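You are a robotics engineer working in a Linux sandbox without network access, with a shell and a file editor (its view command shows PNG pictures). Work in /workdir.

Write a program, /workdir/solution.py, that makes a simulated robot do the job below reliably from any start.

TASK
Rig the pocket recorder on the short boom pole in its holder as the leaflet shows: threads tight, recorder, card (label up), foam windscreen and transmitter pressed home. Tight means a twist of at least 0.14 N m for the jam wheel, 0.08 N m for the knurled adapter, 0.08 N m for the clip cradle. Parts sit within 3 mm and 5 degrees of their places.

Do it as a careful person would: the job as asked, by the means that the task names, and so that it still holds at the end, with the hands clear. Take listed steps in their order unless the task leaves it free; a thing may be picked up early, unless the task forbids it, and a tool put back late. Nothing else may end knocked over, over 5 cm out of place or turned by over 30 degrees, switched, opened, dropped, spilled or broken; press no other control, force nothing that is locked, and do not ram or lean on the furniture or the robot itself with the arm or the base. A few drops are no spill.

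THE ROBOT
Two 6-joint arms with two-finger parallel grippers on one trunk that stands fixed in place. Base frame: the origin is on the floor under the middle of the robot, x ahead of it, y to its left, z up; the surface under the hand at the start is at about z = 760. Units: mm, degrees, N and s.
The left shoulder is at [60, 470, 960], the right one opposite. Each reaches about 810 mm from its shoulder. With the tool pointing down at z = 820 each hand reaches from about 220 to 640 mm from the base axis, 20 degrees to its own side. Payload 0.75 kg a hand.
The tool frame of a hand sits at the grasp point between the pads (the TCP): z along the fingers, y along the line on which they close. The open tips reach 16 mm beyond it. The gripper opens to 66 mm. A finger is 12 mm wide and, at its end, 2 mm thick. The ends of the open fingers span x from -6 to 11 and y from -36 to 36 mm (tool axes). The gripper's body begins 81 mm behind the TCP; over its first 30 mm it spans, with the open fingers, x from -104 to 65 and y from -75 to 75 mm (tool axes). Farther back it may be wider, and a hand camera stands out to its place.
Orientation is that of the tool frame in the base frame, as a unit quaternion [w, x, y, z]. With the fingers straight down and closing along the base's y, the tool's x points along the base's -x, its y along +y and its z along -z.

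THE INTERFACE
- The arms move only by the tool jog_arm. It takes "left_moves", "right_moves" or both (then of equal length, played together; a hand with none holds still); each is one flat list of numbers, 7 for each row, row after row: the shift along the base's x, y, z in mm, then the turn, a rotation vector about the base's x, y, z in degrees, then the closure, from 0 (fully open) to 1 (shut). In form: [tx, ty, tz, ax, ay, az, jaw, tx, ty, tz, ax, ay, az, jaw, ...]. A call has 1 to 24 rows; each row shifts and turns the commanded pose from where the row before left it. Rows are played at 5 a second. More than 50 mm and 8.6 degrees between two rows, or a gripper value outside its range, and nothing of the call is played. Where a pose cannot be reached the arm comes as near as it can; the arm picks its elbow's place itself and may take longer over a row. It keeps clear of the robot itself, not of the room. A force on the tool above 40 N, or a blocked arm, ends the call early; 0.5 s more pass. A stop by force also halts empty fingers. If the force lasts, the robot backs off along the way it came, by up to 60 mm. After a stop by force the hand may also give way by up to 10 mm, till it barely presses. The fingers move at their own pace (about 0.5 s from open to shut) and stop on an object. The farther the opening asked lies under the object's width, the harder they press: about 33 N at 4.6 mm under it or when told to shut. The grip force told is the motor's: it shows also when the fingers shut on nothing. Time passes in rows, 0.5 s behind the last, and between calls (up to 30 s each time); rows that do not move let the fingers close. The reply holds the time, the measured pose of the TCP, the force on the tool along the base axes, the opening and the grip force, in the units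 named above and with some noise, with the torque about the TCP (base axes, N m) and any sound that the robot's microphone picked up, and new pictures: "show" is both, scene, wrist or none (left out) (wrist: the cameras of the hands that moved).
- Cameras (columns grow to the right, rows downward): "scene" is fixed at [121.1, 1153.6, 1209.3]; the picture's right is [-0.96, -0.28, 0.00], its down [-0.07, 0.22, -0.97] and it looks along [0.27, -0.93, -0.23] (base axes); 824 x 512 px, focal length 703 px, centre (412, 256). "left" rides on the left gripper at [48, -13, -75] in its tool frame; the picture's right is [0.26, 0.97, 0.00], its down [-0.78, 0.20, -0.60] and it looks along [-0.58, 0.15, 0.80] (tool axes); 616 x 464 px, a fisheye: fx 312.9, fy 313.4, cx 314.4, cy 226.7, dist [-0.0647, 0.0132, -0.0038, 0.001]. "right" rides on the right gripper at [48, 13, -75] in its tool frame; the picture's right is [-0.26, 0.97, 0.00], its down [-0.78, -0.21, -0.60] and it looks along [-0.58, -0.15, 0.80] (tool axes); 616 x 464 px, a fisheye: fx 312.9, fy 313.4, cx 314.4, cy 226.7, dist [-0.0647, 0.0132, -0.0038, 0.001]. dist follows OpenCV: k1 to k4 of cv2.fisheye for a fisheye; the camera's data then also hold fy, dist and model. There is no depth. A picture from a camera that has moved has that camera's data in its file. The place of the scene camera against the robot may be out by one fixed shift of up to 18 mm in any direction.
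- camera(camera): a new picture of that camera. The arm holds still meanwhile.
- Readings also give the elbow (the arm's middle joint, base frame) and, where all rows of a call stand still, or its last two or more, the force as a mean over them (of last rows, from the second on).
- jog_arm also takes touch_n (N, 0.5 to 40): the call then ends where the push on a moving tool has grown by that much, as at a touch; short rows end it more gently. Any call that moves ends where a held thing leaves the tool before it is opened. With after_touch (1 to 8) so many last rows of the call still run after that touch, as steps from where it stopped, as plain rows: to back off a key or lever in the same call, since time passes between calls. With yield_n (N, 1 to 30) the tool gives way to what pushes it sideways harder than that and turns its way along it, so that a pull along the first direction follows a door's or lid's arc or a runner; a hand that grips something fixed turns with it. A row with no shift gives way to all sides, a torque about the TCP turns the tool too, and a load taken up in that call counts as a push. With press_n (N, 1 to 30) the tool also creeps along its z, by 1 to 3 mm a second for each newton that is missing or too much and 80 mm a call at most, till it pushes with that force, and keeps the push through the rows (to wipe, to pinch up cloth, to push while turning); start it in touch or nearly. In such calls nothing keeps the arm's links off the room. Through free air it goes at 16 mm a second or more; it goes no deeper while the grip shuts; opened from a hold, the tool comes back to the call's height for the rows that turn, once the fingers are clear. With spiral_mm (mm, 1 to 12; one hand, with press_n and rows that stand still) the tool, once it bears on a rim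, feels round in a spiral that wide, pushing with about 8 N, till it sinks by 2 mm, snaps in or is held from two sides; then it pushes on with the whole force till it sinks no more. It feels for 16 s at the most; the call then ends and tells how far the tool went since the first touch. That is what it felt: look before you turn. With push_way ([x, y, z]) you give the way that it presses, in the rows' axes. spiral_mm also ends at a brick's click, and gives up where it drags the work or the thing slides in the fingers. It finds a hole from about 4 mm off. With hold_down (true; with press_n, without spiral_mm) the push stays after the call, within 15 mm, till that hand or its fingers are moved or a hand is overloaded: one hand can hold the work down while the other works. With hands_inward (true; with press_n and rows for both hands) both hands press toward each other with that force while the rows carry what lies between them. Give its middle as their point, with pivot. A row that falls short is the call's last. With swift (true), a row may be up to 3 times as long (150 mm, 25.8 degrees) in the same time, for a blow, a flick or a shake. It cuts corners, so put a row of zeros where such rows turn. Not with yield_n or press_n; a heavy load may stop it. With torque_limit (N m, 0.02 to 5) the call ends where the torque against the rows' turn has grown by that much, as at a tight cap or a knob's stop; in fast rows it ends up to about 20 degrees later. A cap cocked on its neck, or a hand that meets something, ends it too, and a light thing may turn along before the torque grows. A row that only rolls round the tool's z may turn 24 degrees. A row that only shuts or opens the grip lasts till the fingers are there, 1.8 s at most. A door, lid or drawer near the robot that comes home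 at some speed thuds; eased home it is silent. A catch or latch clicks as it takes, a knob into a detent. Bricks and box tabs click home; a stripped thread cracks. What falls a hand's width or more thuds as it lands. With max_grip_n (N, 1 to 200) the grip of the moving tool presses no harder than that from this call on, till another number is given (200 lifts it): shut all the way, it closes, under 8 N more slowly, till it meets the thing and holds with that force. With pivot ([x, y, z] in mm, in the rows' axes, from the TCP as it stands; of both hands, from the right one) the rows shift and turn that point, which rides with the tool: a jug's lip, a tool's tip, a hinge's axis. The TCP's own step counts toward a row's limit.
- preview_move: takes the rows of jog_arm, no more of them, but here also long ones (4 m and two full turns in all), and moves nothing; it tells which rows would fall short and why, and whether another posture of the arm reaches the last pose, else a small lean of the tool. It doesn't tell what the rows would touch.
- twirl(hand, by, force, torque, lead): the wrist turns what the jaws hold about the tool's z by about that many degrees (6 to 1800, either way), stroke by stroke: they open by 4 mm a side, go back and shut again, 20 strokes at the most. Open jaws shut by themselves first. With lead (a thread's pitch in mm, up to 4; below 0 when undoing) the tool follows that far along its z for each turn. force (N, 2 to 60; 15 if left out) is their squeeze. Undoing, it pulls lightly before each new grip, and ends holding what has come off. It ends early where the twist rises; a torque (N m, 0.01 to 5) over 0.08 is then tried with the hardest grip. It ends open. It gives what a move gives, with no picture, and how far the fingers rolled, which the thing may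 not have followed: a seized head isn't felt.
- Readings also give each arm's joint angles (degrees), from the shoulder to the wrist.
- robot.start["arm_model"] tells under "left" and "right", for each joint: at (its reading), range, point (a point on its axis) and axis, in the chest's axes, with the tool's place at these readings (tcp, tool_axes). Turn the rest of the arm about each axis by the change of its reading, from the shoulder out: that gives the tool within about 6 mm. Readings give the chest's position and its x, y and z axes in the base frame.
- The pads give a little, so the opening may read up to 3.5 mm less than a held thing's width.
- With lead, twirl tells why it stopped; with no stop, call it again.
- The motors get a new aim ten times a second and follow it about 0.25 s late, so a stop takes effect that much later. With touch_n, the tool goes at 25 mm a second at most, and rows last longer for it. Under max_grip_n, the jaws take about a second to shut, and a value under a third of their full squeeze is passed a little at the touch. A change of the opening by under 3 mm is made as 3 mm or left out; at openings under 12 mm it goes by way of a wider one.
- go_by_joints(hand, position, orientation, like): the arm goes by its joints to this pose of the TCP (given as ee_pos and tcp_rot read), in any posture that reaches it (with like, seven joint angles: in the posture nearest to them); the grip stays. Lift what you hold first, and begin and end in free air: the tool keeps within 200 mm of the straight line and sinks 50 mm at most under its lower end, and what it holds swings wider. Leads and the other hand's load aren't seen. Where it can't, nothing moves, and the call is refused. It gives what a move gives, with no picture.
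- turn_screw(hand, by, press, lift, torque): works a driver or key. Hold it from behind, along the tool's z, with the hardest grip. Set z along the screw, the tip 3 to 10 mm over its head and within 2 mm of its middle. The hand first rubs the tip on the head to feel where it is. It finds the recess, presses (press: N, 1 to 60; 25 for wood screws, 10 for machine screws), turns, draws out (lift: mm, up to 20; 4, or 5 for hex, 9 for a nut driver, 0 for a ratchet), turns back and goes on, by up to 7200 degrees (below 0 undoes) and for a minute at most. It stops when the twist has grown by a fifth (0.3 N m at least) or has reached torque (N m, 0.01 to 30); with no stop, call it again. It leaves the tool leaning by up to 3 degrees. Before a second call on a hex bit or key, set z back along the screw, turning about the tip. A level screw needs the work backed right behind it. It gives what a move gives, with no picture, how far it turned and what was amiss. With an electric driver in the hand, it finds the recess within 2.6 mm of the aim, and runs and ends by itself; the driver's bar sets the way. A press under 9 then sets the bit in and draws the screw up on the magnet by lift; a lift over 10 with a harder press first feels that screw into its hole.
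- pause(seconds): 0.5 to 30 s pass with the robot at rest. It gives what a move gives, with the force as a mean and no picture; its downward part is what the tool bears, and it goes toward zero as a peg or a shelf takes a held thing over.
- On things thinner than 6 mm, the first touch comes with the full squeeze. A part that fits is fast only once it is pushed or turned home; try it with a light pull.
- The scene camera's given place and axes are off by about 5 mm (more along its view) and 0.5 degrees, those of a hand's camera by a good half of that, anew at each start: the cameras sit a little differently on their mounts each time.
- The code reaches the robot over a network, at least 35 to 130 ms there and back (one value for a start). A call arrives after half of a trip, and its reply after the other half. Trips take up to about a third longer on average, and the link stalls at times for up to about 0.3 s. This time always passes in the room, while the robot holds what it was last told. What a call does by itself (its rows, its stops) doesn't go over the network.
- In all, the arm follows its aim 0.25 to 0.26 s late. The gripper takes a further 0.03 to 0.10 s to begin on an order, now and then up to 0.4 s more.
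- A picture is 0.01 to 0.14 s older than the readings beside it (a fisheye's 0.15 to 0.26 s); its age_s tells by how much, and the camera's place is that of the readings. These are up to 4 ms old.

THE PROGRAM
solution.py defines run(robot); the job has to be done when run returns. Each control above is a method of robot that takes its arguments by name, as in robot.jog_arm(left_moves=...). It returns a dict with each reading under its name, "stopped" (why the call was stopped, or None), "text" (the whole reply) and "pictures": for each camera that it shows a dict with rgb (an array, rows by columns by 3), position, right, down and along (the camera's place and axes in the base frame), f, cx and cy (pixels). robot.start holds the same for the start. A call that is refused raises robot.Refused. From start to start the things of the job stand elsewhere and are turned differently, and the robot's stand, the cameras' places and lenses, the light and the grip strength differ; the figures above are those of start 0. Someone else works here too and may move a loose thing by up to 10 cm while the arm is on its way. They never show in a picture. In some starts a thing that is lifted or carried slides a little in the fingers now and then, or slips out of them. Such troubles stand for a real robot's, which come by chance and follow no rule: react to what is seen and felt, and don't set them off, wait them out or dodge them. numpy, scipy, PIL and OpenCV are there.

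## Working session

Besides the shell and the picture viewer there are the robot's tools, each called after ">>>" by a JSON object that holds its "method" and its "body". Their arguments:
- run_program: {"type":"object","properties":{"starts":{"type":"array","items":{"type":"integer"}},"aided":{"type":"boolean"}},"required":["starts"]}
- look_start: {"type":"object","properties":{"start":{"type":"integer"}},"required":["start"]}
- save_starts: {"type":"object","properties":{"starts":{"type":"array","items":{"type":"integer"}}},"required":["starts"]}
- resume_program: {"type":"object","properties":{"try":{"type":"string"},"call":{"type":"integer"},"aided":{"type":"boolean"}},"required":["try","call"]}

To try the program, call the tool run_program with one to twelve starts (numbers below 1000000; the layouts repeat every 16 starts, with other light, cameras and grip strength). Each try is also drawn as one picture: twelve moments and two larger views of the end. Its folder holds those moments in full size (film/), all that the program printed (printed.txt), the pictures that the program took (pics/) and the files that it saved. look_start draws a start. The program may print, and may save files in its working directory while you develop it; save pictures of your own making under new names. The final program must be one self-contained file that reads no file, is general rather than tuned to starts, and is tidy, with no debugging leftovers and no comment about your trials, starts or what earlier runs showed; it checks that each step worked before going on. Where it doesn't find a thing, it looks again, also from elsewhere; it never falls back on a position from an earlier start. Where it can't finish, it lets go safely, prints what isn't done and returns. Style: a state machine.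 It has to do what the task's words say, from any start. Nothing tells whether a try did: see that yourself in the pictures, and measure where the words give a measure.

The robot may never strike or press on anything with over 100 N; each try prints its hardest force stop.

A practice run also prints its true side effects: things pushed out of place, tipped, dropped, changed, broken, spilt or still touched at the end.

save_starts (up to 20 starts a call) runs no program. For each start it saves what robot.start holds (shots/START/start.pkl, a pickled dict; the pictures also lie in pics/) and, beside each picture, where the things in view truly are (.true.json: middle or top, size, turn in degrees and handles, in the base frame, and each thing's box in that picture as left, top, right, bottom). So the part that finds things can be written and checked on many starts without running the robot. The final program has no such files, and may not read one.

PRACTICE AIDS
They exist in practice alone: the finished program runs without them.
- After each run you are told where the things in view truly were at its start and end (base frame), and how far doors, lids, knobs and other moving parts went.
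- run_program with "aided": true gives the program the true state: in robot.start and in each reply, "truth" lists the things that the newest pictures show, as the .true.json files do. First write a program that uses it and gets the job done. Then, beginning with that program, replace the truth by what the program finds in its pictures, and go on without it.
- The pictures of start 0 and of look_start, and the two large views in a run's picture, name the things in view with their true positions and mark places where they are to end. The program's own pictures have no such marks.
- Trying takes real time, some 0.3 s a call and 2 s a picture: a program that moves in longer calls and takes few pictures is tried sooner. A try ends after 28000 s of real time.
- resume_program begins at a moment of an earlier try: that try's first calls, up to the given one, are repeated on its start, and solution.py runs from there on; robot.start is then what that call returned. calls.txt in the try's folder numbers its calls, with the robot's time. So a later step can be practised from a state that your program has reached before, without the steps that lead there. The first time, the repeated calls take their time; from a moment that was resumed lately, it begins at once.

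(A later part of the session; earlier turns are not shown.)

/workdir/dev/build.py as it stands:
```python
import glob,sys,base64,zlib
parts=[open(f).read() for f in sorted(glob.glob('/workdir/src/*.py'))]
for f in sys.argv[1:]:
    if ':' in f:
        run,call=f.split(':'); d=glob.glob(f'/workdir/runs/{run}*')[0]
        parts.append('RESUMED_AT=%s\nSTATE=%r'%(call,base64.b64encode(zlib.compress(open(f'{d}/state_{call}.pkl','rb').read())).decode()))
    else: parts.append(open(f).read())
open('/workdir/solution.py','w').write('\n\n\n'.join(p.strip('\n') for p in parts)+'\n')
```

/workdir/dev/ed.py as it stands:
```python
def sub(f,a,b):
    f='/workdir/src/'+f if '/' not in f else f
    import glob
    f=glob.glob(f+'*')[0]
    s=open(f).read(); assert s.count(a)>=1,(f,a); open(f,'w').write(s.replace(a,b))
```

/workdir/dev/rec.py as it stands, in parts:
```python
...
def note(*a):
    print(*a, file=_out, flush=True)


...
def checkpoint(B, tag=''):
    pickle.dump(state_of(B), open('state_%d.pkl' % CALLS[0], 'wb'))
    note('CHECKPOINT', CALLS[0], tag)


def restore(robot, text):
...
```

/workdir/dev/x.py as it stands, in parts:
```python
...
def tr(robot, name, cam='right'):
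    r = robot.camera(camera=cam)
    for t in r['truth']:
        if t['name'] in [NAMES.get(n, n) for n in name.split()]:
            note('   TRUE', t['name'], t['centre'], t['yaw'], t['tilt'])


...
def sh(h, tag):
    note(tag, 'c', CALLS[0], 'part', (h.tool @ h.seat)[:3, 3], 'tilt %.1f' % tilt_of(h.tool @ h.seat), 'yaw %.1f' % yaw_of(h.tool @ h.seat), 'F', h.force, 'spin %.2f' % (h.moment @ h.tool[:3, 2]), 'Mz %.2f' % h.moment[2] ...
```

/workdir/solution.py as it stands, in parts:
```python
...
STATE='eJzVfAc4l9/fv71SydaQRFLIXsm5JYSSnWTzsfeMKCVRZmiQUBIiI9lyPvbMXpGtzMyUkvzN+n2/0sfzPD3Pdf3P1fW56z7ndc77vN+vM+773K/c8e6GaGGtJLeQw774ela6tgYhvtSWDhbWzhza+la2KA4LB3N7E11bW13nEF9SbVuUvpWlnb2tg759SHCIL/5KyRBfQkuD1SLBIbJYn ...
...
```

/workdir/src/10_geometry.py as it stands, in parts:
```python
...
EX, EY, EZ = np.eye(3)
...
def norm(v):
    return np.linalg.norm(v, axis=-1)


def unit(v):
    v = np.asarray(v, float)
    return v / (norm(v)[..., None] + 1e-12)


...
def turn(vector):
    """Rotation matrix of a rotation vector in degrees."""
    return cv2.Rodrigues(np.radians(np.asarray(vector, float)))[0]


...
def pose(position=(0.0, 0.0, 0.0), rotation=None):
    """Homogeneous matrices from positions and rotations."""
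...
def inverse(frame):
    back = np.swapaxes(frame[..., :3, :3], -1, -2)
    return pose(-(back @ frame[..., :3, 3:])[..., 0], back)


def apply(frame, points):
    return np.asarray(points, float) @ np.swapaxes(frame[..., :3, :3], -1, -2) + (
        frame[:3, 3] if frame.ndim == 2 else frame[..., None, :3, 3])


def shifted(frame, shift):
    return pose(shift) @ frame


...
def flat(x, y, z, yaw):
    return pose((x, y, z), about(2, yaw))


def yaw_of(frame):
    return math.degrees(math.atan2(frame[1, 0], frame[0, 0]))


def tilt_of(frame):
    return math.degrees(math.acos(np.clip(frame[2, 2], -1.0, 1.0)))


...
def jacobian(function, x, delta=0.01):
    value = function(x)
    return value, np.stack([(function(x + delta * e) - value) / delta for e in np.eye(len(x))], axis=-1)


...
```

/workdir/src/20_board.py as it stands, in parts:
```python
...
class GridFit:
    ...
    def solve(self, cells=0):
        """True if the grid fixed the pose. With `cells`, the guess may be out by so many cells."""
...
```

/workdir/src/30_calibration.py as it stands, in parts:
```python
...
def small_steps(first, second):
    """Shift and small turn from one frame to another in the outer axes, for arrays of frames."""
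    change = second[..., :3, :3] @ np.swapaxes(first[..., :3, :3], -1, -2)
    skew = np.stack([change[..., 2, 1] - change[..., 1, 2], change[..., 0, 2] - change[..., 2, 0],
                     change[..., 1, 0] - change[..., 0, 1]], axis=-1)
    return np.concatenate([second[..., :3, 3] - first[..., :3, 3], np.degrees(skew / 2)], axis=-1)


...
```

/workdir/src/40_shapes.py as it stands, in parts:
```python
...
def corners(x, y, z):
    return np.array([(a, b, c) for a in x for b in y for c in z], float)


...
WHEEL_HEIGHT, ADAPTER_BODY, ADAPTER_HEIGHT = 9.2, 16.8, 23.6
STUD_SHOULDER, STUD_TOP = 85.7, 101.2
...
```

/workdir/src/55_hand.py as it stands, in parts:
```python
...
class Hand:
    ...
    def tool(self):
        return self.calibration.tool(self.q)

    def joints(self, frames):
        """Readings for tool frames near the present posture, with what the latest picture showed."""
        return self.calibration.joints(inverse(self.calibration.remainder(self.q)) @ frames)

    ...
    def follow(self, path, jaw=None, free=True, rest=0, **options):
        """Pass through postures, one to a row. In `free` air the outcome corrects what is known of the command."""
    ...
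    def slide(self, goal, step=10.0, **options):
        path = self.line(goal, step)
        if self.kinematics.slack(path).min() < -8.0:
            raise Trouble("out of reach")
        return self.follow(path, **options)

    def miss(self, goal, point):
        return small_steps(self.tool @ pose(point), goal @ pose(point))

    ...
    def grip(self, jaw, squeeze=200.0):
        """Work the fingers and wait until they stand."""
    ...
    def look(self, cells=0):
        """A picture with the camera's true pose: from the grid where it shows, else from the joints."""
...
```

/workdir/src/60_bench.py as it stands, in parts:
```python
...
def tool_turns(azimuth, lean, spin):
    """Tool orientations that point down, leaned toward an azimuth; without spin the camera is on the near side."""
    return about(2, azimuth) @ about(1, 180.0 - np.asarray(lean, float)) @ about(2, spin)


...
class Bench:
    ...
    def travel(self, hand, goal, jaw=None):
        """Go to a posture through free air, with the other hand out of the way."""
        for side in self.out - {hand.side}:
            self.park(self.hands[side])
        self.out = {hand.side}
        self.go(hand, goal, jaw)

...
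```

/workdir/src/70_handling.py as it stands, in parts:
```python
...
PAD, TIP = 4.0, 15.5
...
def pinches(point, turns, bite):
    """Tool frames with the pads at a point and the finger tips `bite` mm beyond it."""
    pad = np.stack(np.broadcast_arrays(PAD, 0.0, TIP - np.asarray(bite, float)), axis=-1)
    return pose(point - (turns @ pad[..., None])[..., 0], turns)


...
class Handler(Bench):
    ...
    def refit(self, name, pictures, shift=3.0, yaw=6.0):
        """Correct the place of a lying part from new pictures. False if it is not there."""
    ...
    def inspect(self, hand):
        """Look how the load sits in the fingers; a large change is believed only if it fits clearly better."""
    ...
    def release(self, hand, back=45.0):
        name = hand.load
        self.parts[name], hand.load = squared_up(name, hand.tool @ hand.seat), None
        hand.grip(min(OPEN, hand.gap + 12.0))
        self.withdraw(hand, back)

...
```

```bash
cd /workdir; cat src/30_calibration.py; cat dev/e9.py dev/e10.py; cat dev/t10.py; cat dev/lib.py; ls runs
```

```text
# ----------------------------------------------------------------------------------------------------------------------
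# Calibration: from joint readings to the true places of tool and camera
# ----------------------------------------------------------------------------------------------------------------------
def nominal_mount(side):
    mirror = 1.0 if side == "right" else -1.0
    along = unit([-0.58, -0.153 * mirror, 0.80])
    right = unit([-0.255 * mirror, 0.967, 0.0])
    right = unit(right - along * (right @ along))
    return pose((48.4, 12.7 * mirror, -75.0), np.column_stack([right, np.cross(along, right), along]))


def small_steps(first, second):
    """Shift and small turn from one frame to another in the outer axes, for arrays of frames."""
    change = second[..., :3, :3] @ np.swapaxes(first[..., :3, :3], -1, -2)
    skew = np.stack([change[..., 2, 1] - change[..., 1, 2], change[..., 0, 2] - change[..., 2, 0],
                     change[..., 1, 0] - change[..., 0, 1]], axis=-1)
    return np.concatenate([second[..., :3, 3] - first[..., :3, 3], np.degrees(skew / 2)], axis=-1)


def gravity_levers(q):
    """How far upper arm, forearm and hand reach out level, as shares of their lengths."""
    upper, fore, roll, pitch = np.radians([q[..., 1] + 11.0, q[..., 1] + q[..., 2], q[..., 3], q[..., 4]])
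    hand = np.sin(fore) * np.cos(roll) * np.cos(pitch) + np.cos(fore) * np.sin(pitch)
    return np.sin(upper), np.sin(fore), hand


class Calibration:
    """Terms: place of the board (3), joint offsets (6), sag under gravity (3), seat of the camera on the tool (6)."""
    SPREAD = np.array([30.0, 30.0, 10.0] + [2.0] * 6 + [0.3] * 3 + [4.0] * 3 + [0.5] * 3)
    SCATTER = np.array([0.4] * 3 + [0.08] * 3)

    def __init__(self, kinematics, side, board):
        self.kinematics, self.nominal = kinematics, nominal_mount(side)
        self.expected = np.r_[board, np.zeros(15)]
        self.terms = self.expected.copy()
        self.sightings, self.seats = [], []
        self.mount = self.nominal
        self.latest = None

    def bend(self, q, terms):
        upper, fore, hand = gravity_levers(q)
        none = np.zeros_like(upper)
        return terms[3:9] + np.stack([none, terms[9] * (upper + 0.6 * fore), terms[10] * fore, none,
                                      terms[11] * hand, none], axis=-1)

    def modelled(self, q, terms):
        return pose(-terms[:3]) @ self.kinematics.forward(q + self.bend(q, terms))

    def remainder(self, q):
        """What the model missed in the latest picture, fading with the change of posture."""
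        if self.latest is None:
            return np.eye(4)
        then, place, step = self.latest
        step = step * math.exp(-(norm(q - then) / 25.0) ** 2)
        return pose(place + step[:3], turn(step[3:])) @ pose(-place)

    def tool(self, q):
        return self.remainder(q) @ self.modelled(q, self.terms)

    def joints(self, frames):
        """The readings at which the tool truly has these frames (without the remainder)."""
        q = self.kinematics.backward(shifted(frames, self.terms[:3]))
        return q - self.bend(q, self.terms)

    def add_sighting(self, q, camera, information):
        spread = np.linalg.inv(information + 1e-3 * np.eye(6))
        self.sightings.append((q, camera, np.linalg.cholesky(np.linalg.inv(spread + np.diag(self.SCATTER ** 2))).T))
        self.refit()
        modelled = self.modelled(q, self.terms) @ self.mount
        missed = small_steps(modelled, camera)
        share = np.diag(self.SCATTER ** 2) @ np.linalg.inv(spread + np.diag(self.SCATTER ** 2))
        self.latest = q, modelled[:3, 3], share @ missed

    def add_seat(self, mount, information):
        spread = np.linalg.inv(information + 1e-3 * np.eye(6)) + np.diag((self.SCATTER * [1, 1, 1, 3, 3, 3]) ** 2)
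        self.seats.append((mount, np.linalg.cholesky(np.linalg.inv(spread)).T))
        self.refit()

    def seated(self, terms):
        return pose(self.nominal[:3, 3] + terms[12:15], turn(terms[15:]) @ self.nominal[:3, :3])

    def misfits(self, terms):
        mount = self.seated(terms)
        rows = [white @ small_steps(seen, mount) for seen, white in self.seats]
        if self.sightings:
            q, seen, white = (np.array(column) for column in zip(*self.sightings))
            rows += list((white @ small_steps(seen, self.modelled(q, terms) @ mount)[..., None])[..., 0])
        return np.array(rows)

    def refit(self):
        for _ in range(3):
            error, slope = jacobian(self.misfits, self.terms)
            weight = 1.0 / (1.0 + (norm(error) / 6.0) ** 2) if len(self.sightings) > 3 else np.ones(len(error))
            weighted = (slope * weight[:, None, None]).reshape(-1, len(self.terms))
            prior = 1.0 / self.SPREAD ** 2
            self.terms = self.terms - np.linalg.solve(
                weighted.T @ slope.reshape(weighted.shape) + np.diag(prior),
                weighted.T @ error.ravel() + prior * (self.terms - self.expected))
        self.mount = self.seated(self.terms)
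def experiment(robot):
    B=restore(robot,STATE); fix_parts(B); h=B.hands['right']; s=B.parts['stud']; c=s[:3,3]
    h.grip(0); T=h.tool
    h.follow(h.joints(np.array([swung(T,c,(0,0,-a)) for a in (5,10,15)])),free=False); sh(h,'tight')
    h.grip(60); h.slide(h.tool@pose((0,0,-50))); B.parts['wheel']=s@flat(0,0,STUD_SHOULDER,0)
    ways=np.array([[s@flat(0,0,z,a+d) for z,d in ((120,0),(100,0),(100,-30),(100,-60))] for a in range(0,360,15)])
    h,way=B.fetch('adapter',ways)
    at=lambda z,d=0: pose(c+(0,0,z),about(2,d)@way[0][:3,:3])@inverse(h.seat)
    B.travel(h,h.calibration.joints(at(118)))
    B.inspect(h)
    h.slide(at(106),4); ok=h.settle(at(104),h.seat[:3,3],across=.6); sh(h,f'over {ok}')
    B.inspect(h); sh(h,'seen'); tr(robot,'adapter')
    checkpoint(B,'adapter over'); B.extra['way']=way
    for z in np.arange(102,88,-1.5):
        h.follow([h.joints(at(z))],free=False,rest=2); sh(h,f'z{z}')
        if h.force[2]>6: break
    B.inspect(h); sh(h,'seen'); tr(robot,'adapter')
    for k in range(1,5):
        h.follow([h.joints(at(z,-a)) for a in (20*k-13,20*k-6,20*k)],free=False,rest=2); sh(h,f'turn{20*k}')
    B.inspect(h); sh(h,'seen'); tr(robot,'adapter')
    B.release(h); B.refit('adapter',[h.look()]); note(B.parts['adapter'][:3,3]); tr(robot,'adapter')
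    checkpoint(B,'adapter started')
def experiment(robot):
    B=restore(robot,STATE); B.__class__=Rigger; h=B.hands['right']; h.pinch=28; s=B.parts['stud']; c=s[:3,3]
    B.inspect(h)
    R=about(2,yaw_of(h.tool@h.seat))
    at=lambda z,d=0: pose(c+(0,0,z),about(2,d)@R)@inverse(h.seat)
    ok=h.settle(at(104),h.seat[:3,3],across=.6); sh(h,f'over {ok}'); tr(robot,'adapter')
    h.slide(at(96),2,free=False,rest=1); sh(h,'down')
    h.follow(h.joints(np.array([at(96,-a) for a in np.arange(6,61,6)])),free=False); sh(h,'turned'); tr(robot,'adapter')
    T=h.tool
    for up in (3,6,9,12):
        h.slide(shifted(T,(0,0,up)),3,free=False,rest=2); sh(h,f'pull{up}')
    tr(robot,'adapter pole')
    h.slide(T,3,free=False)
    B.release(h)
    h,T=B.sweep('adapter',STUD_SHOULDER+WHEEL_HEIGHT)
    B.travel(h,h.calibration.joints(T[0]@pose((0,0,-40))),34); B.refit('adapter',[h.look()]); note(B.parts['adapter'][:3,3])
    h.slide(T[0]); h.seat=inverse(T[0])@pose(c)
    for k in range(9):
        h.settle(T[0],np.array([PAD,0,10]),across=1,along=1.2)
        h.grip(0); ms=[]
        for i in range(1,len(T),4):
            h.follow(h.joints(T[i:i+4]),free=False); ms.append(h.moment@h.tool[:3,2])
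        note(k,np.array2string(np.array(ms),precision=2),h.gap,h.force); tr(robot,'adapter')
        h.grip(31); h.follow(h.joints(T[-2::-1]))
    B.withdraw(h); B.parts['adapter']=s@pose((STUD_SHOULDER+WHEEL_HEIGHT)*EZ)
    p=B.view(c+(0,0,105),120,h,elevation=20,without=('adapter','wheel','stud'))
    B.refit('adapter',[p]); note(B.parts['adapter'][:3,3])
    checkpoint(B,'adapter tight')
    zc=STUD_SHOULDER+WHEEL_HEIGHT+ADAPTER_BODY
    ways=np.array([[s@flat(0,0,zc+z,180+d) for z,d in ((25,0),(4,0),(4,-30),(4,-60))]])
    h,way=B.fetch('cradle',ways); tr(robot,'cradle')
    at=lambda z,d=0: s@flat(0,0,zc+z,180+d)@inverse(h.seat)
    B.travel(h,h.calibration.joints(at(25))); B.inspect(h)
    h.slide(at(12),4); ok=h.settle(at(10),h.seat[:3,3],across=.6); B.inspect(h); sh(h,f'over {ok}'); tr(robot,'cradle')
    checkpoint(B,'cradle over')
from lib import *
def desc(B,name,p):
    hand,grip,way,place=p
    t=(B.parts[name]@grip); s=f"{hand.side[0]} lean{180-tilt_of(t):.0f}"
    if way is not None:
        g=way[1]@grip; q=hand.calibration.joints(g); return s+f" ->lean{180-tilt_of(g):.0f} sl{hand.kinematics.slack(q):.0f}"
    return s+f" relay({place[0,3]:.0f},{place[1,3]:.0f},t{tilt_of(place):.0f})"
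for st in range(16):
    B=fake(st); s=B.parts['stud']; line=f'{st:2d} '; t0=time.time()
    zc=STUD_SHOULDER+WHEEL_HEIGHT+ADAPTER_BODY
    rec=s@flat(0,-8,zc+CRADLE_FLOOR,180)
    card=rec@pose(SLOT,np.column_stack([EY,EZ,EX]))@pose((0,0,-28))
    foam=rec@pose((0,55,15),np.column_stack([-EX,EZ,EY]))
    tx=rec@pose(JACK,np.column_stack([EX,EZ,-EY]))@pose((0,0,-13.8))
    lin=lambda F,*zs:np.array([[F@pose((0,0,z)) for z in zs]])
    jobs={'wheel':(np.array([[s@flat(0,0,z,a) for z in (120,92)] for a in range(0,360,15)]),s@flat(0,0,STUD_SHOULDER,0)),
      'adapter':(np.array([[s@flat(0,0,z,a+d) for z,d in ((120,0),(100,0),(100,-30),(100,-60))] for a in range(0,360,15)]),s@flat(0,0,STUD_SHOULDER+WHEEL_HEIGHT,0)),
      'cradle':(np.array([[s@flat(0,0,zc+z,180+d) for z,d in ((25,0),(4,0),(4,-30),(4,-60))]]),s@flat(0,0,zc,180)),
      'recorder':(lin(rec,40,0),rec),'card':(lin(card,45,12),card),'foam':(lin(foam,45,0),foam),'transmitter':(lin(tx,35,0),tx)}
    for n,(ways,final) in jobs.items():
        line+=f'|{n[:3]} '
        for k in range(4):
            try: p=B.plan(n,ways,('recorder',) if n in ('card','foam','transmitter') else ())
            except Trouble as e: line+='FAIL'; break
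            line+=desc(B,n,p)+' '
            if p[2] is not None: break
            B.parts[n]=squared_up(n,p[3])
        B.parts[n]=final
    print(line,f'{time.time()-t0:.0f}s')
import glob,pickle,json,os,sys,time
for _f in sorted(glob.glob('/workdir/src/*.py')): exec(compile(open(_f).read(),_f,'exec'))
from tools import sheet,save,zoom,truth,start
np.set_printoptions(linewidth=200,suppress=True,precision=2)
def told(d): return pose(d['position'],Rotation.from_matrix(np.column_stack([d['right'],d['down'],d['along']])).as_matrix())
def oldlog(run): return pickle.load(open(glob.glob(f'/workdir/runs/{run}*/log.pkl')[0],'rb'))
def pics(name='loc004'):
    out=[]
    for e in pickle.load(open(f'/workdir/dev/{name}.pkl','rb')):
        P=Picture(e['data']); P.frame=e['frame']; P.e=e; out.append(P)
    return out
def plane(P,frame,u0,u1,v0,v1,res,gamma=1.0,tick=10):
    """picture resampled on the xy plane of frame"""
    us=np.arange(u0,u1,res); vs=np.arange(v1,v0,-res); U,V=np.meshgrid(us,vs)
    px=P.pixels(apply(frame,np.stack([U,V,0*U],-1).reshape(-1,3))).reshape(U.shape+(2,)).astype(np.float32)
    im=cv2.remap(P.rgb,px[...,0],px[...,1],cv2.INTER_CUBIC); im=(255*(im/255.)**gamma).astype(np.uint8)
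    for u in range(int(math.ceil(u0/tick))*tick,int(u1),tick):
        x=int((u-u0)/res); cv2.line(im,(x,0),(x,8),(255,255,0),1); cv2.putText(im,str(u),(x-10,20),0,0.38,(255,255,0),1,cv2.LINE_AA)
        for v in range(int(math.ceil(v0/tick))*tick,int(v1),tick): im[max(0,int((v1-v)/res)-1):int((v1-v)/res)+1,max(0,x-1):x+1]=(255,0,255)
    for v in range(int(math.ceil(v0/tick))*tick,int(v1),tick):
        y=int((v1-v)/res); cv2.line(im,(0,y),(8,y),(255,255,0),1); cv2.putText(im,str(v),(10,y+4),0,0.38,(255,255,0),1,cv2.LINE_AA)
    return im
def draw(P,items,z=3,size=None,gamma=0.8,reach=2,covers=()):
    """zoomed overlay of [(pieces,frame)]"""
    Es=[Edges(P,p,f,reach,covers) for p,f in items]; Es=[e for e in Es if e.count]
    px=np.vstack([e.pixels for e in Es]) if Es else np.array([[0,0],[616,464]]); c=(px.min(0)+px.max(0))/2
    size=size or 400; z=min(6,size/(np.ptp(px,axis=0).max()+24)); o=c-size/2/z
    M=np.array([[1/z,0,o[0]],[0,1/z,o[1]]]); im=cv2.warpAffine(P.rgb,M,(size,size),flags=cv2.INTER_CUBIC|cv2.WARP_INVERSE_MAP)
    im=(255*(im/255.)**gamma).astype(np.uint8)
    for e in Es:
        for p,s,of in zip(e.pixels,e.strength,e.offset):
            u=((p-o)*z*4).round().astype(int); cv2.circle(im,tuple(map(int,u)),4,(0,255,255) if s>.25 and abs(of)<1 else (255,0,255),-1,cv2.LINE_AA,2)
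    return im
def balance(P):
    g=is_green(P.soft); P.soft=P.soft*(np.array([140,180,148])/np.median(P.soft[g],axis=0)).astype(np.float32)
def rundir(run,st=None): return sorted(glob.glob(f'/workdir/runs/{run:03d}_start{st if st is not None else "*"}'))[0]
def logpics(run,st=None):
    out=[]
    for e in pickle.load(open(rundir(run,st)+'/log.pkl','rb')):
        P=Picture(dict(rgb=cv2.imdecode(np.frombuffer(e['rgb'],np.uint8),1),**e['lens'])); P.e=e
        P.frame,P.tool,P.located=e['frame'],e['tool'],e['located']; P.soft=P.soft*e['gain']
        P.fingers=P.hidden=paint(P,finger_pieces(e['gap']),P.tool,3); out.append(P)
    return out
NAMES={'wheel':'jam wheel','adapter':'knurled adapter','cradle':'clip cradle','recorder':'pocket recorder','card':'recorder card','foam':'foam windscreen','transmitter':'plug-in transmitter'}
def true_places(st):
    T=truth(st%16); b=np.array(T['work board']['centre'],float); b[2]=771
    return {k:(np.array(T[v]['centre'])-b,T[v]['yaw'],T[v]['tilt']) for k,v in NAMES.items()}
def note(*a): print(*a)
class FakeRobot:
    def __init__(s,st): s.start=start(st)
def true_frames(st):
    T=true_places(st); out={}
    out['holder']=flat(75.3,.2,0,0); out['stud']=flat(75.3,.2,0,0)
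    def put(n,up,yaw_dir,axis):
        F=resting(n,up,T[n][0][:2],0.0); d=F[:3,axis]; out[n]=squared_up(n,resting(n,up,T[n][0][:2],yaw_dir-math.degrees(math.atan2(d[1],d[0]))))
    put('wheel',EZ,0,0); put('adapter',EY,T['adapter'][1]-90,2); put('cradle',TAIL_DOWN if T['cradle'][2]>10 else EZ,T['cradle'][1]+90,1)
    put('recorder',EZ,T['recorder'][1]+90,1); put('card',EZ,180,1); put('foam',EY,0,2); put('transmitter',EY,180,2)
    return out
def fake(st,cls=None):
    B=(cls or Handler)(FakeRobot(st)); T=truth(st); b=np.array(T['work board']['centre'],float); b[2]=771; B.board=b
    for h in B.hands.values(): h.calibration.terms[:3]=b
    B.parts=true_frames(st); B.fixtures=boxes_at(np.eye(4),[((-112,-100),(266,298),(0,16)),((-83,-67),(-300,-260),(0,14))])
    return B
002_start0
003_start10
004_start10
005_start10
006_start10
006_start26
006_start3
006_start8
007_start0
007_start8
008_start10
009_start10
010_start10
011_start10
012_start10
013_start10
014_start10
```

View /workdir/start0/pics/000_scene.png

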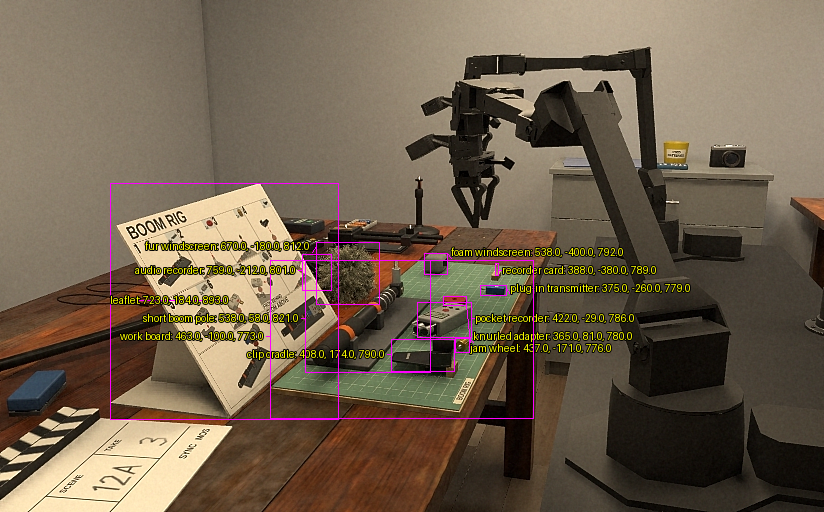

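```bash
cd /workdir; tail -20 runs/014_start10/notes.txt; ls runs/014_start10 runs/014_start10/pics | head -60; cat dev/tools.py; cat start0/pics/000_scene.true.json 2>/dev/null | head -50; ls start0/pics shots/10 shots/10/pics
```

```text
look 5 call 393 left True [ 0.2 -0.9 -1.5  0.1 -0.2  0. ]
   tight/wide 0.57 0.64 [ 0.1 -1.5  1.3  1.6 -0.2  0.1]
inspect cradle [ 0.2 -1.6  1.3  2.   0.2 -0.6] 0.64 0.85 [0.1 0.1 0.1 0.2 0.4 0.1] 57.7
plan cradle right grip [ 0.  0. -1.] [-0.  1.  0.] direct None
look 6 call 402 right True [-1.1  0.2 -0.9 -0.1 -0.4  0. ]
refit cradle [ 0.7  0.1  0.6  0.6 -0.   0. ] 0.77 0.88
take cradle [-0.4  0.6  0.9  0.1 -0.1  0.1] [0.3 1.4 2.1]
look 7 call 408 right True [-0.6  0.4  0.7  0.  -0.2 -0. ]
   tight/wide 0.8 0.8 [ 0.   0.   0.   0.  -0.1  0. ]
inspect cradle [ 0.1  0.5  0.5  0.3 -0.1  0.2] 0.8 0.68 [0.1 0.1 0.1 0.3 0.3 0.1] 57.7
   TRUE clip cradle [274.0, -19.0, 825.0] -99.0 21
look 8 call 412 right True [ 0.7  0.6 -1.2 -0.1  0.2 -0. ]
   tight/wide 0.63 0.73 [-0.1 -0.3 -1.  -1.9  0.6 -0.5]
inspect cradle [ 0.1 -0.6 -3.4 -2.8  0.1 -0.6] 0.73 0.7 [0.1 0.1 0.1 0.3 0.4 0.1] 57.7
look 9 call 418 right True [ 0.5  0.6  0.6 -0.1 -0.1 -0. ]
   tight/wide 0.74 0.74 [ 0.   0.  -0.  -0.  -0.1  0. ]
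inspect cradle [-0.   0.  -0.1 -0.2 -0.   0. ] 0.74 0.7 [0.1 0.1 0.1 0.3 0.3 0.1] 57.7
over True c 418 part [ 76.    0.4 122. ] tilt 0.6 yaw 179.9 F [-1.1  0.  -1.8] spin 0.02 Mz -0.02 gap 57.7
   TRUE clip cradle [439.0, -147.0, 912.0] -180.0 1
CHECKPOINT 419 cradle over
runs/014_start10:
calls.txt
film
film.png
log.pkl
notes.txt
pics
printed.txt
solution.py
state_377.pkl
state_419.pkl

runs/014_start10/pics:
299_right.json
299_right.png
301_right.json
301_right.png
309_right.json
309_right.png
312_right.json
312_right.png
317_right.json
317_right.png
324_right.json
324_right.png
332_right.json
332_right.png
342_right.json
342_right.png
353_right.json
353_right.png
367_right.json
367_right.png
378_right.json
378_right.png
389_right.json
389_right.png
404_right.json
404_right.png
414_right.json
414_right.png
427_right.json
427_right.png
434_right.json
434_right.png
439_left.json
439_left.png
448_left.json
448_left.png
451_left.json
451_left.png
461_right.json
461_right.png
467_right.json
467_right.png
468_right.json
468_right.png
471_right.json
471_right.png
477_right.json
from base import *
import json,pickle,glob,os
def load(png):
    d=json.load(open(png[:-4]+'.json')); d['rgb']=cv2.imread(png)[:,:,::-1].copy(); return Cam(d)
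def ortho(c,x0,x1,y0,y1,z,res):
    xs=np.arange(x1,x0,-res); ys=np.arange(y1,y0,-res)
    X,Y=np.meshgrid(xs,ys,indexing='ij'); P=np.stack([X,Y,np.full_like(X,z)],-1)
    uv=c.proj(P).astype(np.float32)
    return cv2.remap(c.rgb,uv[...,0],uv[...,1],cv2.INTER_CUBIC)
def save(n,im): cv2.imwrite(n,im[:,:,::-1] if im.ndim==3 else im)
def truth(i):
    d={}
    for c in ['scene','left','right']:
        for t in json.load(open(f'/workdir/shots/{i}/pics/000_{c}.true.json'))['things']: d[t['name']]=t
    return d
def start(i): return pickle.load(open(f'/workdir/shots/{i}/start.pkl','rb'))
def shots(run):
    L=pickle.load(open(glob.glob(f'/workdir/runs/{run}*/log.pkl')[0],'rb'))
    out=[]
    for e in L:
        if 'tag' in e:
            c=Cam(e['r']['pictures'][e['side']]); c.e=e; c.tag=e['tag']; out.append(c)
    return out
def sheet(ims,cols,name,labels=None):
    ims=[im.copy() for im in ims]
    if labels:
        for im,l in zip(ims,labels): cv2.putText(im,str(l),(4,16),0,0.5,(255,255,0),1,cv2.LINE_AA)
    while len(ims)%cols: ims.append(np.zeros_like(ims[0]))
    save(name,np.vstack([np.hstack(ims[i:i+cols]) for i in range(0,len(ims),cols)]))
def crop(c,w=130,h=110,z=2,cx=314,cy=227,rot=True,gamma=1):
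    im=c.rgb[cy-h:cy+h,cx-w:cx+w]
    if gamma!=1: im=(255*(im/255.)**gamma).astype(np.uint8)
    im=cv2.resize(im,None,fx=z,fy=z,interpolation=cv2.INTER_CUBIC)
    return cv2.rotate(im,cv2.ROTATE_180) if rot else im
def zoom(c,u0,v0,w,h,z,gamma=1.0,step=10):
    im=c.rgb if hasattr(c,'rgb') else c
    M=np.array([[1/z,0,u0],[0,1/z,v0]]); im=cv2.warpAffine(im,M,(int(w*z),int(h*z)),flags=cv2.INTER_CUBIC|cv2.WARP_INVERSE_MAP)
    if gamma!=1: im=(255*(im/255.)**gamma).astype(np.uint8)
    if step:
        for u in range((int(u0)//step+1)*step,int(u0+w),step):
            x=int((u-u0)*z); cv2.line(im,(x,0),(x,6),(255,255,0),1)
            if u%(2*step)==0: cv2.putText(im,str(u),(x-12,18),0,0.4,(255,255,0),1,cv2.LINE_AA)
        for v in range((int(v0)//step+1)*step,int(v0+h),step):
            y=int((v-v0)*z); cv2.line(im,(0,y),(6,y),(255,255,0),1)
            if v%(2*step)==0: cv2.putText(im,str(v),(8,y+4),0,0.4,(255,255,0),1,cv2.LINE_AA)
    return im
shots/10:
pics
start.pkl

shots/10/pics:
000_left.json
000_left.png
000_left.true.json
000_right.json
000_right.png
000_right.true.json
000_scene.json
000_scene.png
000_scene.true.json

start0/pics:
000_left.json
000_left.png
000_right.json
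000_right.png
000_scene.json
000_scene.png
```

```bash
cd /workdir/dev; cat > e11.py <<'EOF'
def experiment(robot):
    B=restore(robot,STATE); B.__class__=Rigger; h=B.hands['right']; s=B.parts['stud']; c=s[:3,3]
    zc=STUD_SHOULDER+WHEEL_HEIGHT+ADAPTER_BODY
    at=lambda z,d=0: s@flat(0,0,zc+z,180+d)@inverse(h.seat)
    for z in (7,5,3,1.5,0,-1.5):
        h.slide(at(z),2,free=False,rest=2); sh(h,f'z{z}')
        if h.force[2]>6: break
    tr(robot,'cradle'); B.inspect(h); sh(h,'seen')
    h.follow(h.joints(np.array([at(z,-a) for a in np.arange(6,61,6)])),free=False); sh(h,'turned'); tr(robot,'cradle')
    T=h.tool
    for up in (3,6,9):
        h.slide(shifted(T,(0,0,up)),3,free=False,rest=2); sh(h,f'pull{up}')
    tr(robot,'cradle pole')
    h.slide(T,3,free=False); sh(h,'back')
    B.release(h); tr(robot,'cradle'); note(B.parts['cradle'][:3,3],yaw_of(B.parts['cradle']))
    B.refit('cradle',[h.look()]); note(B.parts['cradle'][:3,3],yaw_of(B.parts['cradle']),tilt_of(B.parts['cradle']))
    checkpoint(B,'cradle started')
    y0=yaw_of(B.parts['cradle'])
    R=tool_turns(0,0,0); h.grip(0)
    tip=lambda yaw,z,x=-21: pinches(apply(s@flat(0,0,zc+z,yaw),(x,-34,0)),R,0.0)
    B.travel(h,h.calibration.joints(tip(y0+25,70)))
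    h.slide(tip(y0+25,30),5)
    yaw=y0+25
    for k in range(16):
        h.follow(h.joints(np.array([tip(yaw-a,30) for a in np.arange(10,91,10)])),free=False); yaw-=90
        t=unit(np.cross((h.tool@pose((PAD,0,TIP)))[:3,3]-c,EZ))
        note(k,'yaw',round(yaw),'miss',h.miss(tip(yaw,30),(PAD,0,TIP))[:3],'F',h.force,'Ft %.1f'%(h.force@t),h.stopped); tr(robot,'cradle')
        if h.force@t<-8: break
    checkpoint(B,'cranked')
EOF
python build.py rec.py x.py 014:419 e11.py
```

```text
(no output)
```

>>> {"method": "resume_program", "body": {"try": "014_start10", "call": 419, "aided": true}}

```text
start 10: the program ran to its end; ended at 703 s after 22 calls; force stops 0; side effects: none; picture: runs/015_start10/film.png
truly, at the start (base frame, mm): jam wheel middle [312.0, -226.0, 776.0], turned -165.0 degrees; knurled adapter middle [267.0, -158.0, 780.0], turned 52.0 degrees; clip cradle middle [338.0, 187.0, 791.0], turned 3.0 degrees; pocket recorder middle [373.0, -333.0, 786.0], turned -9.0 degrees; recorder card middle [288.0, -430.0, 789.0], turned -90.0 degrees; foam windscreen middle [438.0, -450.0, 792.0], turned -90.0 degrees; plug-in transmitter middle [275.0, -310.0, 779.0], turned -90.0 degrees; short boom pole middle [438.0, 8.0, 821.0], turned -180.0 degrees; work board middle [363.0, -150.0, 773.0], turned -90.0 degrees; fur windscreen middle [565.0, -225.0, 812.0], turned 11.0 degrees; leaflet middle [625.0, 139.0, 893.0], turned -89.0 degrees; level rocker middle [639.0, -258.0, 837.0], turned to -0.0 degrees (shut 0.0, open 8.0)
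truly, at the end (base frame, mm): jam wheel middle [438.0, -150.0, 861.0], turned -165.0 degrees; knurled adapter middle [438.0, -150.0, 878.0], turned 169.0 degrees; clip cradle middle [660.0, -125.0, 775.0], turned 69.0 degrees; pocket recorder middle [373.0, -333.0, 786.0], turned -9.0 degrees; recorder card middle [288.0, -430.0, 789.0], turned -90.0 degrees; foam windscreen middle [438.0, -450.0, 792.0], turned -90.0 degrees; plug-in transmitter middle [275.0, -310.0, 779.0], turned -90.0 degrees; fur windscreen middle [565.0, -225.0, 812.0], turned 11.0 degrees; work board middle [363.0, -150.0, 773.0], turned -90.0 degrees; level rocker middle [639.0, -258.0, 837.0], turned to -0.0 degrees (shut 0.0, open 8.0); audio recorder middle [654.0, -258.0, 801.0], turned 11.0 degrees; short boom pole middle [438.0, 8.0, 821.0], turned 180.0 degrees; card flap middle [666.0, -269.0, 836.0], turned to 0.9 degrees (shut 0.0, open 140.0); record key middle [661.0, -281.0, 821.0], slid to -0.0 (shut 0.0, open 1.0); lock wheel middle [671.0, -206.0, 800.0], turned to 0.0 degrees (shut 0.0, open 180.0); play key middle [661.0, -281.0, 801.0], slid to -0.0 (shut 0.0, open 1.0)
truly, parts that move: level rocker turns from 0 (shut) to 8 (open) degrees: -0 at the start, -0 to -0 on the way, -0 at the end; lock wheel turns from 0 (shut) to 180 (open) degrees: 0 at the start, 0 to 0 on the way, 0 at the end; card flap turns from 0 (shut) to 140 (open) degrees: 0.9 at the start, 0.9 to 0.9 on the way, 0.9 at the end; record key slides from 0 (shut) to 1 (open) mm: -0 at the start, -0 to -0 on the way, -0 at the end; play key slides from 0 (shut) to 1 (open) mm: -0 at the start, -0 to -0 on the way, -0 at the end; menu key slides from 0 (shut) to 1 (open) mm: -0 at the start, -0 to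 -0 on the way, -0 at the end
```

```bash
cd /workdir; cat runs/015*/notes.txt
```

```text
z7 c 420 part [ 77.7   0.5 120.2] tilt 0.5 yaw 180.0 F [3.  2.9 0.6] spin -0.07 Mz 0.07 gap 57.7
z5 c 421 part [ 77.3   0.5 117.3] tilt 0.6 yaw 179.9 F [3.2 3.  8.7] spin -0.04 Mz 0.03 gap 57.7
   TRUE clip cradle [440.0, -148.0, 909.0] -180.0 2
look 0 call 424 right True [ 0.1  0.4  0.2 -0.1 -0.   0. ]
   tight/wide 0.75 0.76 [-0.   0.   0.1  0.2  0.  -0. ]
inspect cradle [-0.3  1.9  1.9  2.4  0.2  0.5] 0.75 0.69 [0.1 0.1 0.1 0.3 0.3 0.1] 57.7
seen c 424 part [ 77.7  -1.4 119.1] tilt 2.2 yaw -179.6 F [2.6 3.5 8.3] spin -0.04 Mz 0.03 gap 57.7
turned c 425 part [ 77.2   1.  118.7] tilt 0.5 yaw 120.3 F [8.1 6.4 2.9] spin -0.07 Mz 0.07 gap 57.7
   TRUE clip cradle [443.0, -147.0, 909.0] 120.0 0
pull3 c 427 part [ 79.7   1.5 123.2] tilt 1.0 yaw 120.1 F [-0.9 -1.4 -1.7] spin -0.06 Mz 0.06 gap 57.7
pull6 c 428 part [ 78.    0.4 123.5] tilt 0.6 yaw 120.3 F [ 1.5  1.  -1.6] spin 0.09 Mz -0.09 gap 57.7
pull9 c 429 part [ 79.4   2.  127.4] tilt 0.9 yaw 120.3 F [ 1.1  0.9 -2.1] spin -0.01 Mz 0.01 gap 57.7
   TRUE clip cradle [445.0, -146.0, 918.0] 120.0 1
   TRUE short boom pole [438.0, 8.0, 821.0] 180.0 0
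back c 431 part [ 79.5   1.7 119.9] tilt 1.1 yaw 120.3 F [3.4 3.2 1.9] spin -0.02 Mz 0.02 gap 57.7
   TRUE clip cradle [660.0, -125.0, 775.0] 69.0 163
[ 79.5   1.7 119.9] 120.3036230952803
look 1 call 436 right True [ 0.7  1.1  1.1 -0.1  0.1 -0.1]
refit cradle [-0.5  3.3  0.2 -0.4 -0.2  2.8] 0.13 0.83
[ 79.5   1.7 119.9] 120.3036230952803 1.0966499029606327
CHECKPOINT 436 cradle started
0 yaw 55 miss [-1.4  1.8  1. ] F [7.9 7.3 0.2] Ft -10.2 None
   TRUE clip cradle [660.0, -125.0, 775.0] 69.0 163
CHECKPOINT 441 cranked
```

```bash
cd /workdir/dev; cat ed.py; python - <<'EOF'
from ed import sub
sub('55','''    def settle(self, goal, point=np.zeros(3), way=EZ, across=0.8, along=1.5, angle=1.5, tries=6):
        """Bring a point of the tool to its place within the tolerances across and along a way, by few joints."""
        metric = np.eye(6) / angle
        metric[:3, :3] = np.outer(way, way) / along + (np.eye(3) - np.outer(way, way)) / across
        for _ in range(tries):
            error = metric @ self.miss(goal, point)
            if norm(error) < 1.2:
                return True
            here = self.tool @ pose(point)
            slope = metric @ jacobian(lambda q: small_steps(here, self.calibration.tool(q) @ pose(point)), self.q)[1]
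            choices = []
            for used in corners((0, 1), (0, 1), (0, 1)):
                part = slope * np.r_[used, 1, 1, 1]
                step = np.linalg.solve(part.T @ part + 0.05 * np.eye(6), part.T @ error)
                choices.append((norm(error - part @ step) ** 2 + (norm(part.T[:3]) ** 2).sum() * self.JUMPINESS ** 2 / 2,
                                step))
            if not self.follow([self.q + min(choices, key=lambda choice: choice[0])[1]], rest=1):
                return False
        return norm(metric @ self.miss(goal, point)) < 2.0
''','''    def steering(self, point, metric, errors):
        """Joint steps that undo errors of a point of the tool. The large joints jerk, so few of them are used."""
        here = self.tool @ pose(point)
        slope = metric @ jacobian(lambda q: small_steps(here, self.calibration.tool(q) @ pose(point)), self.q)[1]
        errors, choices = np.atleast_2d(errors) @ metric, []
        for used in corners((0, 1), (0, 1), (0, 1)):
            part = slope * np.r_[used, 1, 1, 1]
            steps = errors @ part @ np.linalg.inv(part.T @ part + 0.05 * np.eye(6))
            jerks = (norm(part.T[:3]) ** 2).sum() * self.JUMPINESS ** 2 / 2
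            choices.append((np.mean(norm(errors - steps @ part.T) ** 2) + jerks, steps))
        return min(choices, key=lambda choice: choice[0])[1]

    def settle(self, goal, point=np.zeros(3), way=EZ, across=0.8, along=1.5, angle=1.5, tries=6):
        """Bring a point of the tool to its place within the tolerances across and along a way."""
        metric = tolerances(way, across, along, angle)
        for _ in range(tries):
            error = self.miss(goal, point)
            if norm(metric @ error) < 1.2:
                return True
            if not self.follow(self.q + self.steering(point, metric, error), rest=1):
                return False
        return norm(metric @ self.miss(goal, point)) < 2.0

    def plunge(self, goal, point, way, circles=()):
        """Press a point of the tool along a way toward its place, then rub round it in circles of these radii."""
        error = self.miss(goal, point)
        side = unit(np.cross(way, EX if abs(way[0]) < 0.8 else EY))
        rubs = [np.r_[radius * turn(way * angle) @ side, 0, 0, 0] for radius in circles for angle in range(0, 360, 45)]
        errors = np.array([0.5 * error, error] + [error + rub for rub in rubs] + [error] * bool(rubs))
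        return self.follow(self.q + self.steering(point, tolerances(way, 0.4, 1.5, 2.0), errors), free=False, rest=1)
''')
sub('55','''class Hand:''','''def tolerances(way, across, along, angle):
    """The matrix that scales an error (shift and turn) by what may be missed across a way, along it and in angle."""
    metric = np.eye(6) / angle
    metric[:3, :3] = np.outer(way, way) / along + (np.eye(3) - np.outer(way, way)) / across
    return metric


class Hand:''')
EOF
cat > e11.py <<'EOF'
def experiment(robot):
    B=restore(robot,STATE); B.__class__=Rigger; h=B.hands['right']; s=B.parts['stud']; c=s[:3,3]
    zc=STUD_SHOULDER+WHEEL_HEIGHT+ADAPTER_BODY
    at=lambda z,d=0,o=(0,0): s@flat(o[0],o[1],zc+z,180+d)@inverse(h.seat)
    for o in ((0,0),(1,0),(-1,0),(0,1),(0,-1),(2,0),(-2,0),(0,2),(0,-2),(2.5,2.5),(0,0)):
        note('== offset',o)
        ok=h.settle(at(9,0,o),h.seat[:3,3],across=.4,along=1.0); sh(h,f'over {ok}')
        h.plunge(at(4,0,o),h.seat[:3,3],-EZ); sh(h,'plunged')
        B.inspect(h); sh(h,'seen')
        for r in ((1.2,),(2.4,),(3.6,)):
            if (h.tool@h.seat)[2,3]<zc+5.3: break
            h.plunge(at(3.5,0,o),h.seat[:3,3],-EZ,r); sh(h,f'rub{r}')
            B.inspect(h); sh(h,'seen')
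        h.slide(shifted(h.tool,(0,0,9)),3); B.inspect(h); sh(h,'up')
EOF
python build.py rec.py x.py 014:419 e11.py
```

```text
def sub(f,a,b):
    f='/workdir/src/'+f if '/' not in f else f
    import glob
    f=glob.glob(f+'*')[0]
    s=open(f).read(); assert s.count(a)>=1,(f,a); open(f,'w').write(s.replace(a,b))
```

>>> {"method": "resume_program", "body": {"try": "014_start10", "call": 419, "aided": true}}

```text
start 10: the program ran to its end; ended at 952 s after 222 calls; force stops 0; side effects: bm cradle is still touched; picture: runs/016_start10/film.png
truly, at the start (base frame, mm): jam wheel middle [312.0, -226.0, 776.0], turned -165.0 degrees; knurled adapter middle [267.0, -158.0, 780.0], turned 52.0 degrees; clip cradle middle [338.0, 187.0, 791.0], turned 3.0 degrees; pocket recorder middle [373.0, -333.0, 786.0], turned -9.0 degrees; recorder card middle [288.0, -430.0, 789.0], turned -90.0 degrees; foam windscreen middle [438.0, -450.0, 792.0], turned -90.0 degrees; plug-in transmitter middle [275.0, -310.0, 779.0], turned -90.0 degrees; short boom pole middle [438.0, 8.0, 821.0], turned -180.0 degrees; work board middle [363.0, -150.0, 773.0], turned -90.0 degrees; fur windscreen middle [565.0, -225.0, 812.0], turned 11.0 degrees; leaflet middle [625.0, 139.0, 893.0], turned -89.0 degrees; level rocker middle [639.0, -258.0, 837.0], turned to -0.0 degrees (shut 0.0, open 8.0)
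truly, at the end (base frame, mm): jam wheel middle [440.0, -149.0, 861.0], turned -165.0 degrees; knurled adapter middle [440.0, -149.0, 878.0], turned 169.0 degrees; clip cradle middle [439.0, -148.0, 917.0], turned 180.0 degrees; pocket recorder middle [374.0, -332.0, 786.0], turned -9.0 degrees; recorder card middle [288.0, -430.0, 789.0], turned -90.0 degrees; foam windscreen middle [438.0, -450.0, 792.0], turned -90.0 degrees; plug-in transmitter middle [275.0, -310.0, 779.0], turned -90.0 degrees; work board middle [363.0, -150.0, 773.0], turned -90.0 degrees; short boom pole middle [439.0, 9.0, 821.0], turned -180.0 degrees; fur windscreen middle [565.0, -225.0, 812.0], turned 11.0 degrees; menu key middle [621.0, -249.0, 838.0], slid to -0.0 (shut 0.0, open 1.0); level rocker middle [639.0, -258.0, 837.0], turned to -0.0 degrees (shut 0.0, open 8.0); lock wheel middle [671.0, -206.0, 800.0], turned to 0.0 degrees (shut 0.0, open 180.0); audio recorder middle [654.0, -258.0, 801.0], turned 11.0 degrees; card flap middle [666.0, -269.0, 836.0], turned to 0.9 degrees (shut 0.0, open 140.0); record key middle [661.0, -281.0, 821.0], slid to -0.0 (shut 0.0, open 1.0)
truly, parts that move: level rocker turns from 0 (shut) to 8 (open) degrees: -0 at the start, -0 to -0 on the way, -0 at the end; menu key slides from 0 (shut) to 1 (open) mm: -0 at the start, -0 to -0 on the way, -0 at the end; lock wheel turns from 0 (shut) to 180 (open) degrees: 0 at the start, 0 to 0 on the way, 0 at the end; card flap turns from 0 (shut) to 140 (open) degrees: 0.9 at the start, 0.9 to 0.9 on the way, 0.9 at the end; record key slides from 0 (shut) to 1 (open) mm: -0 at the start, -0 to -0 on the way, -0 at the end
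```

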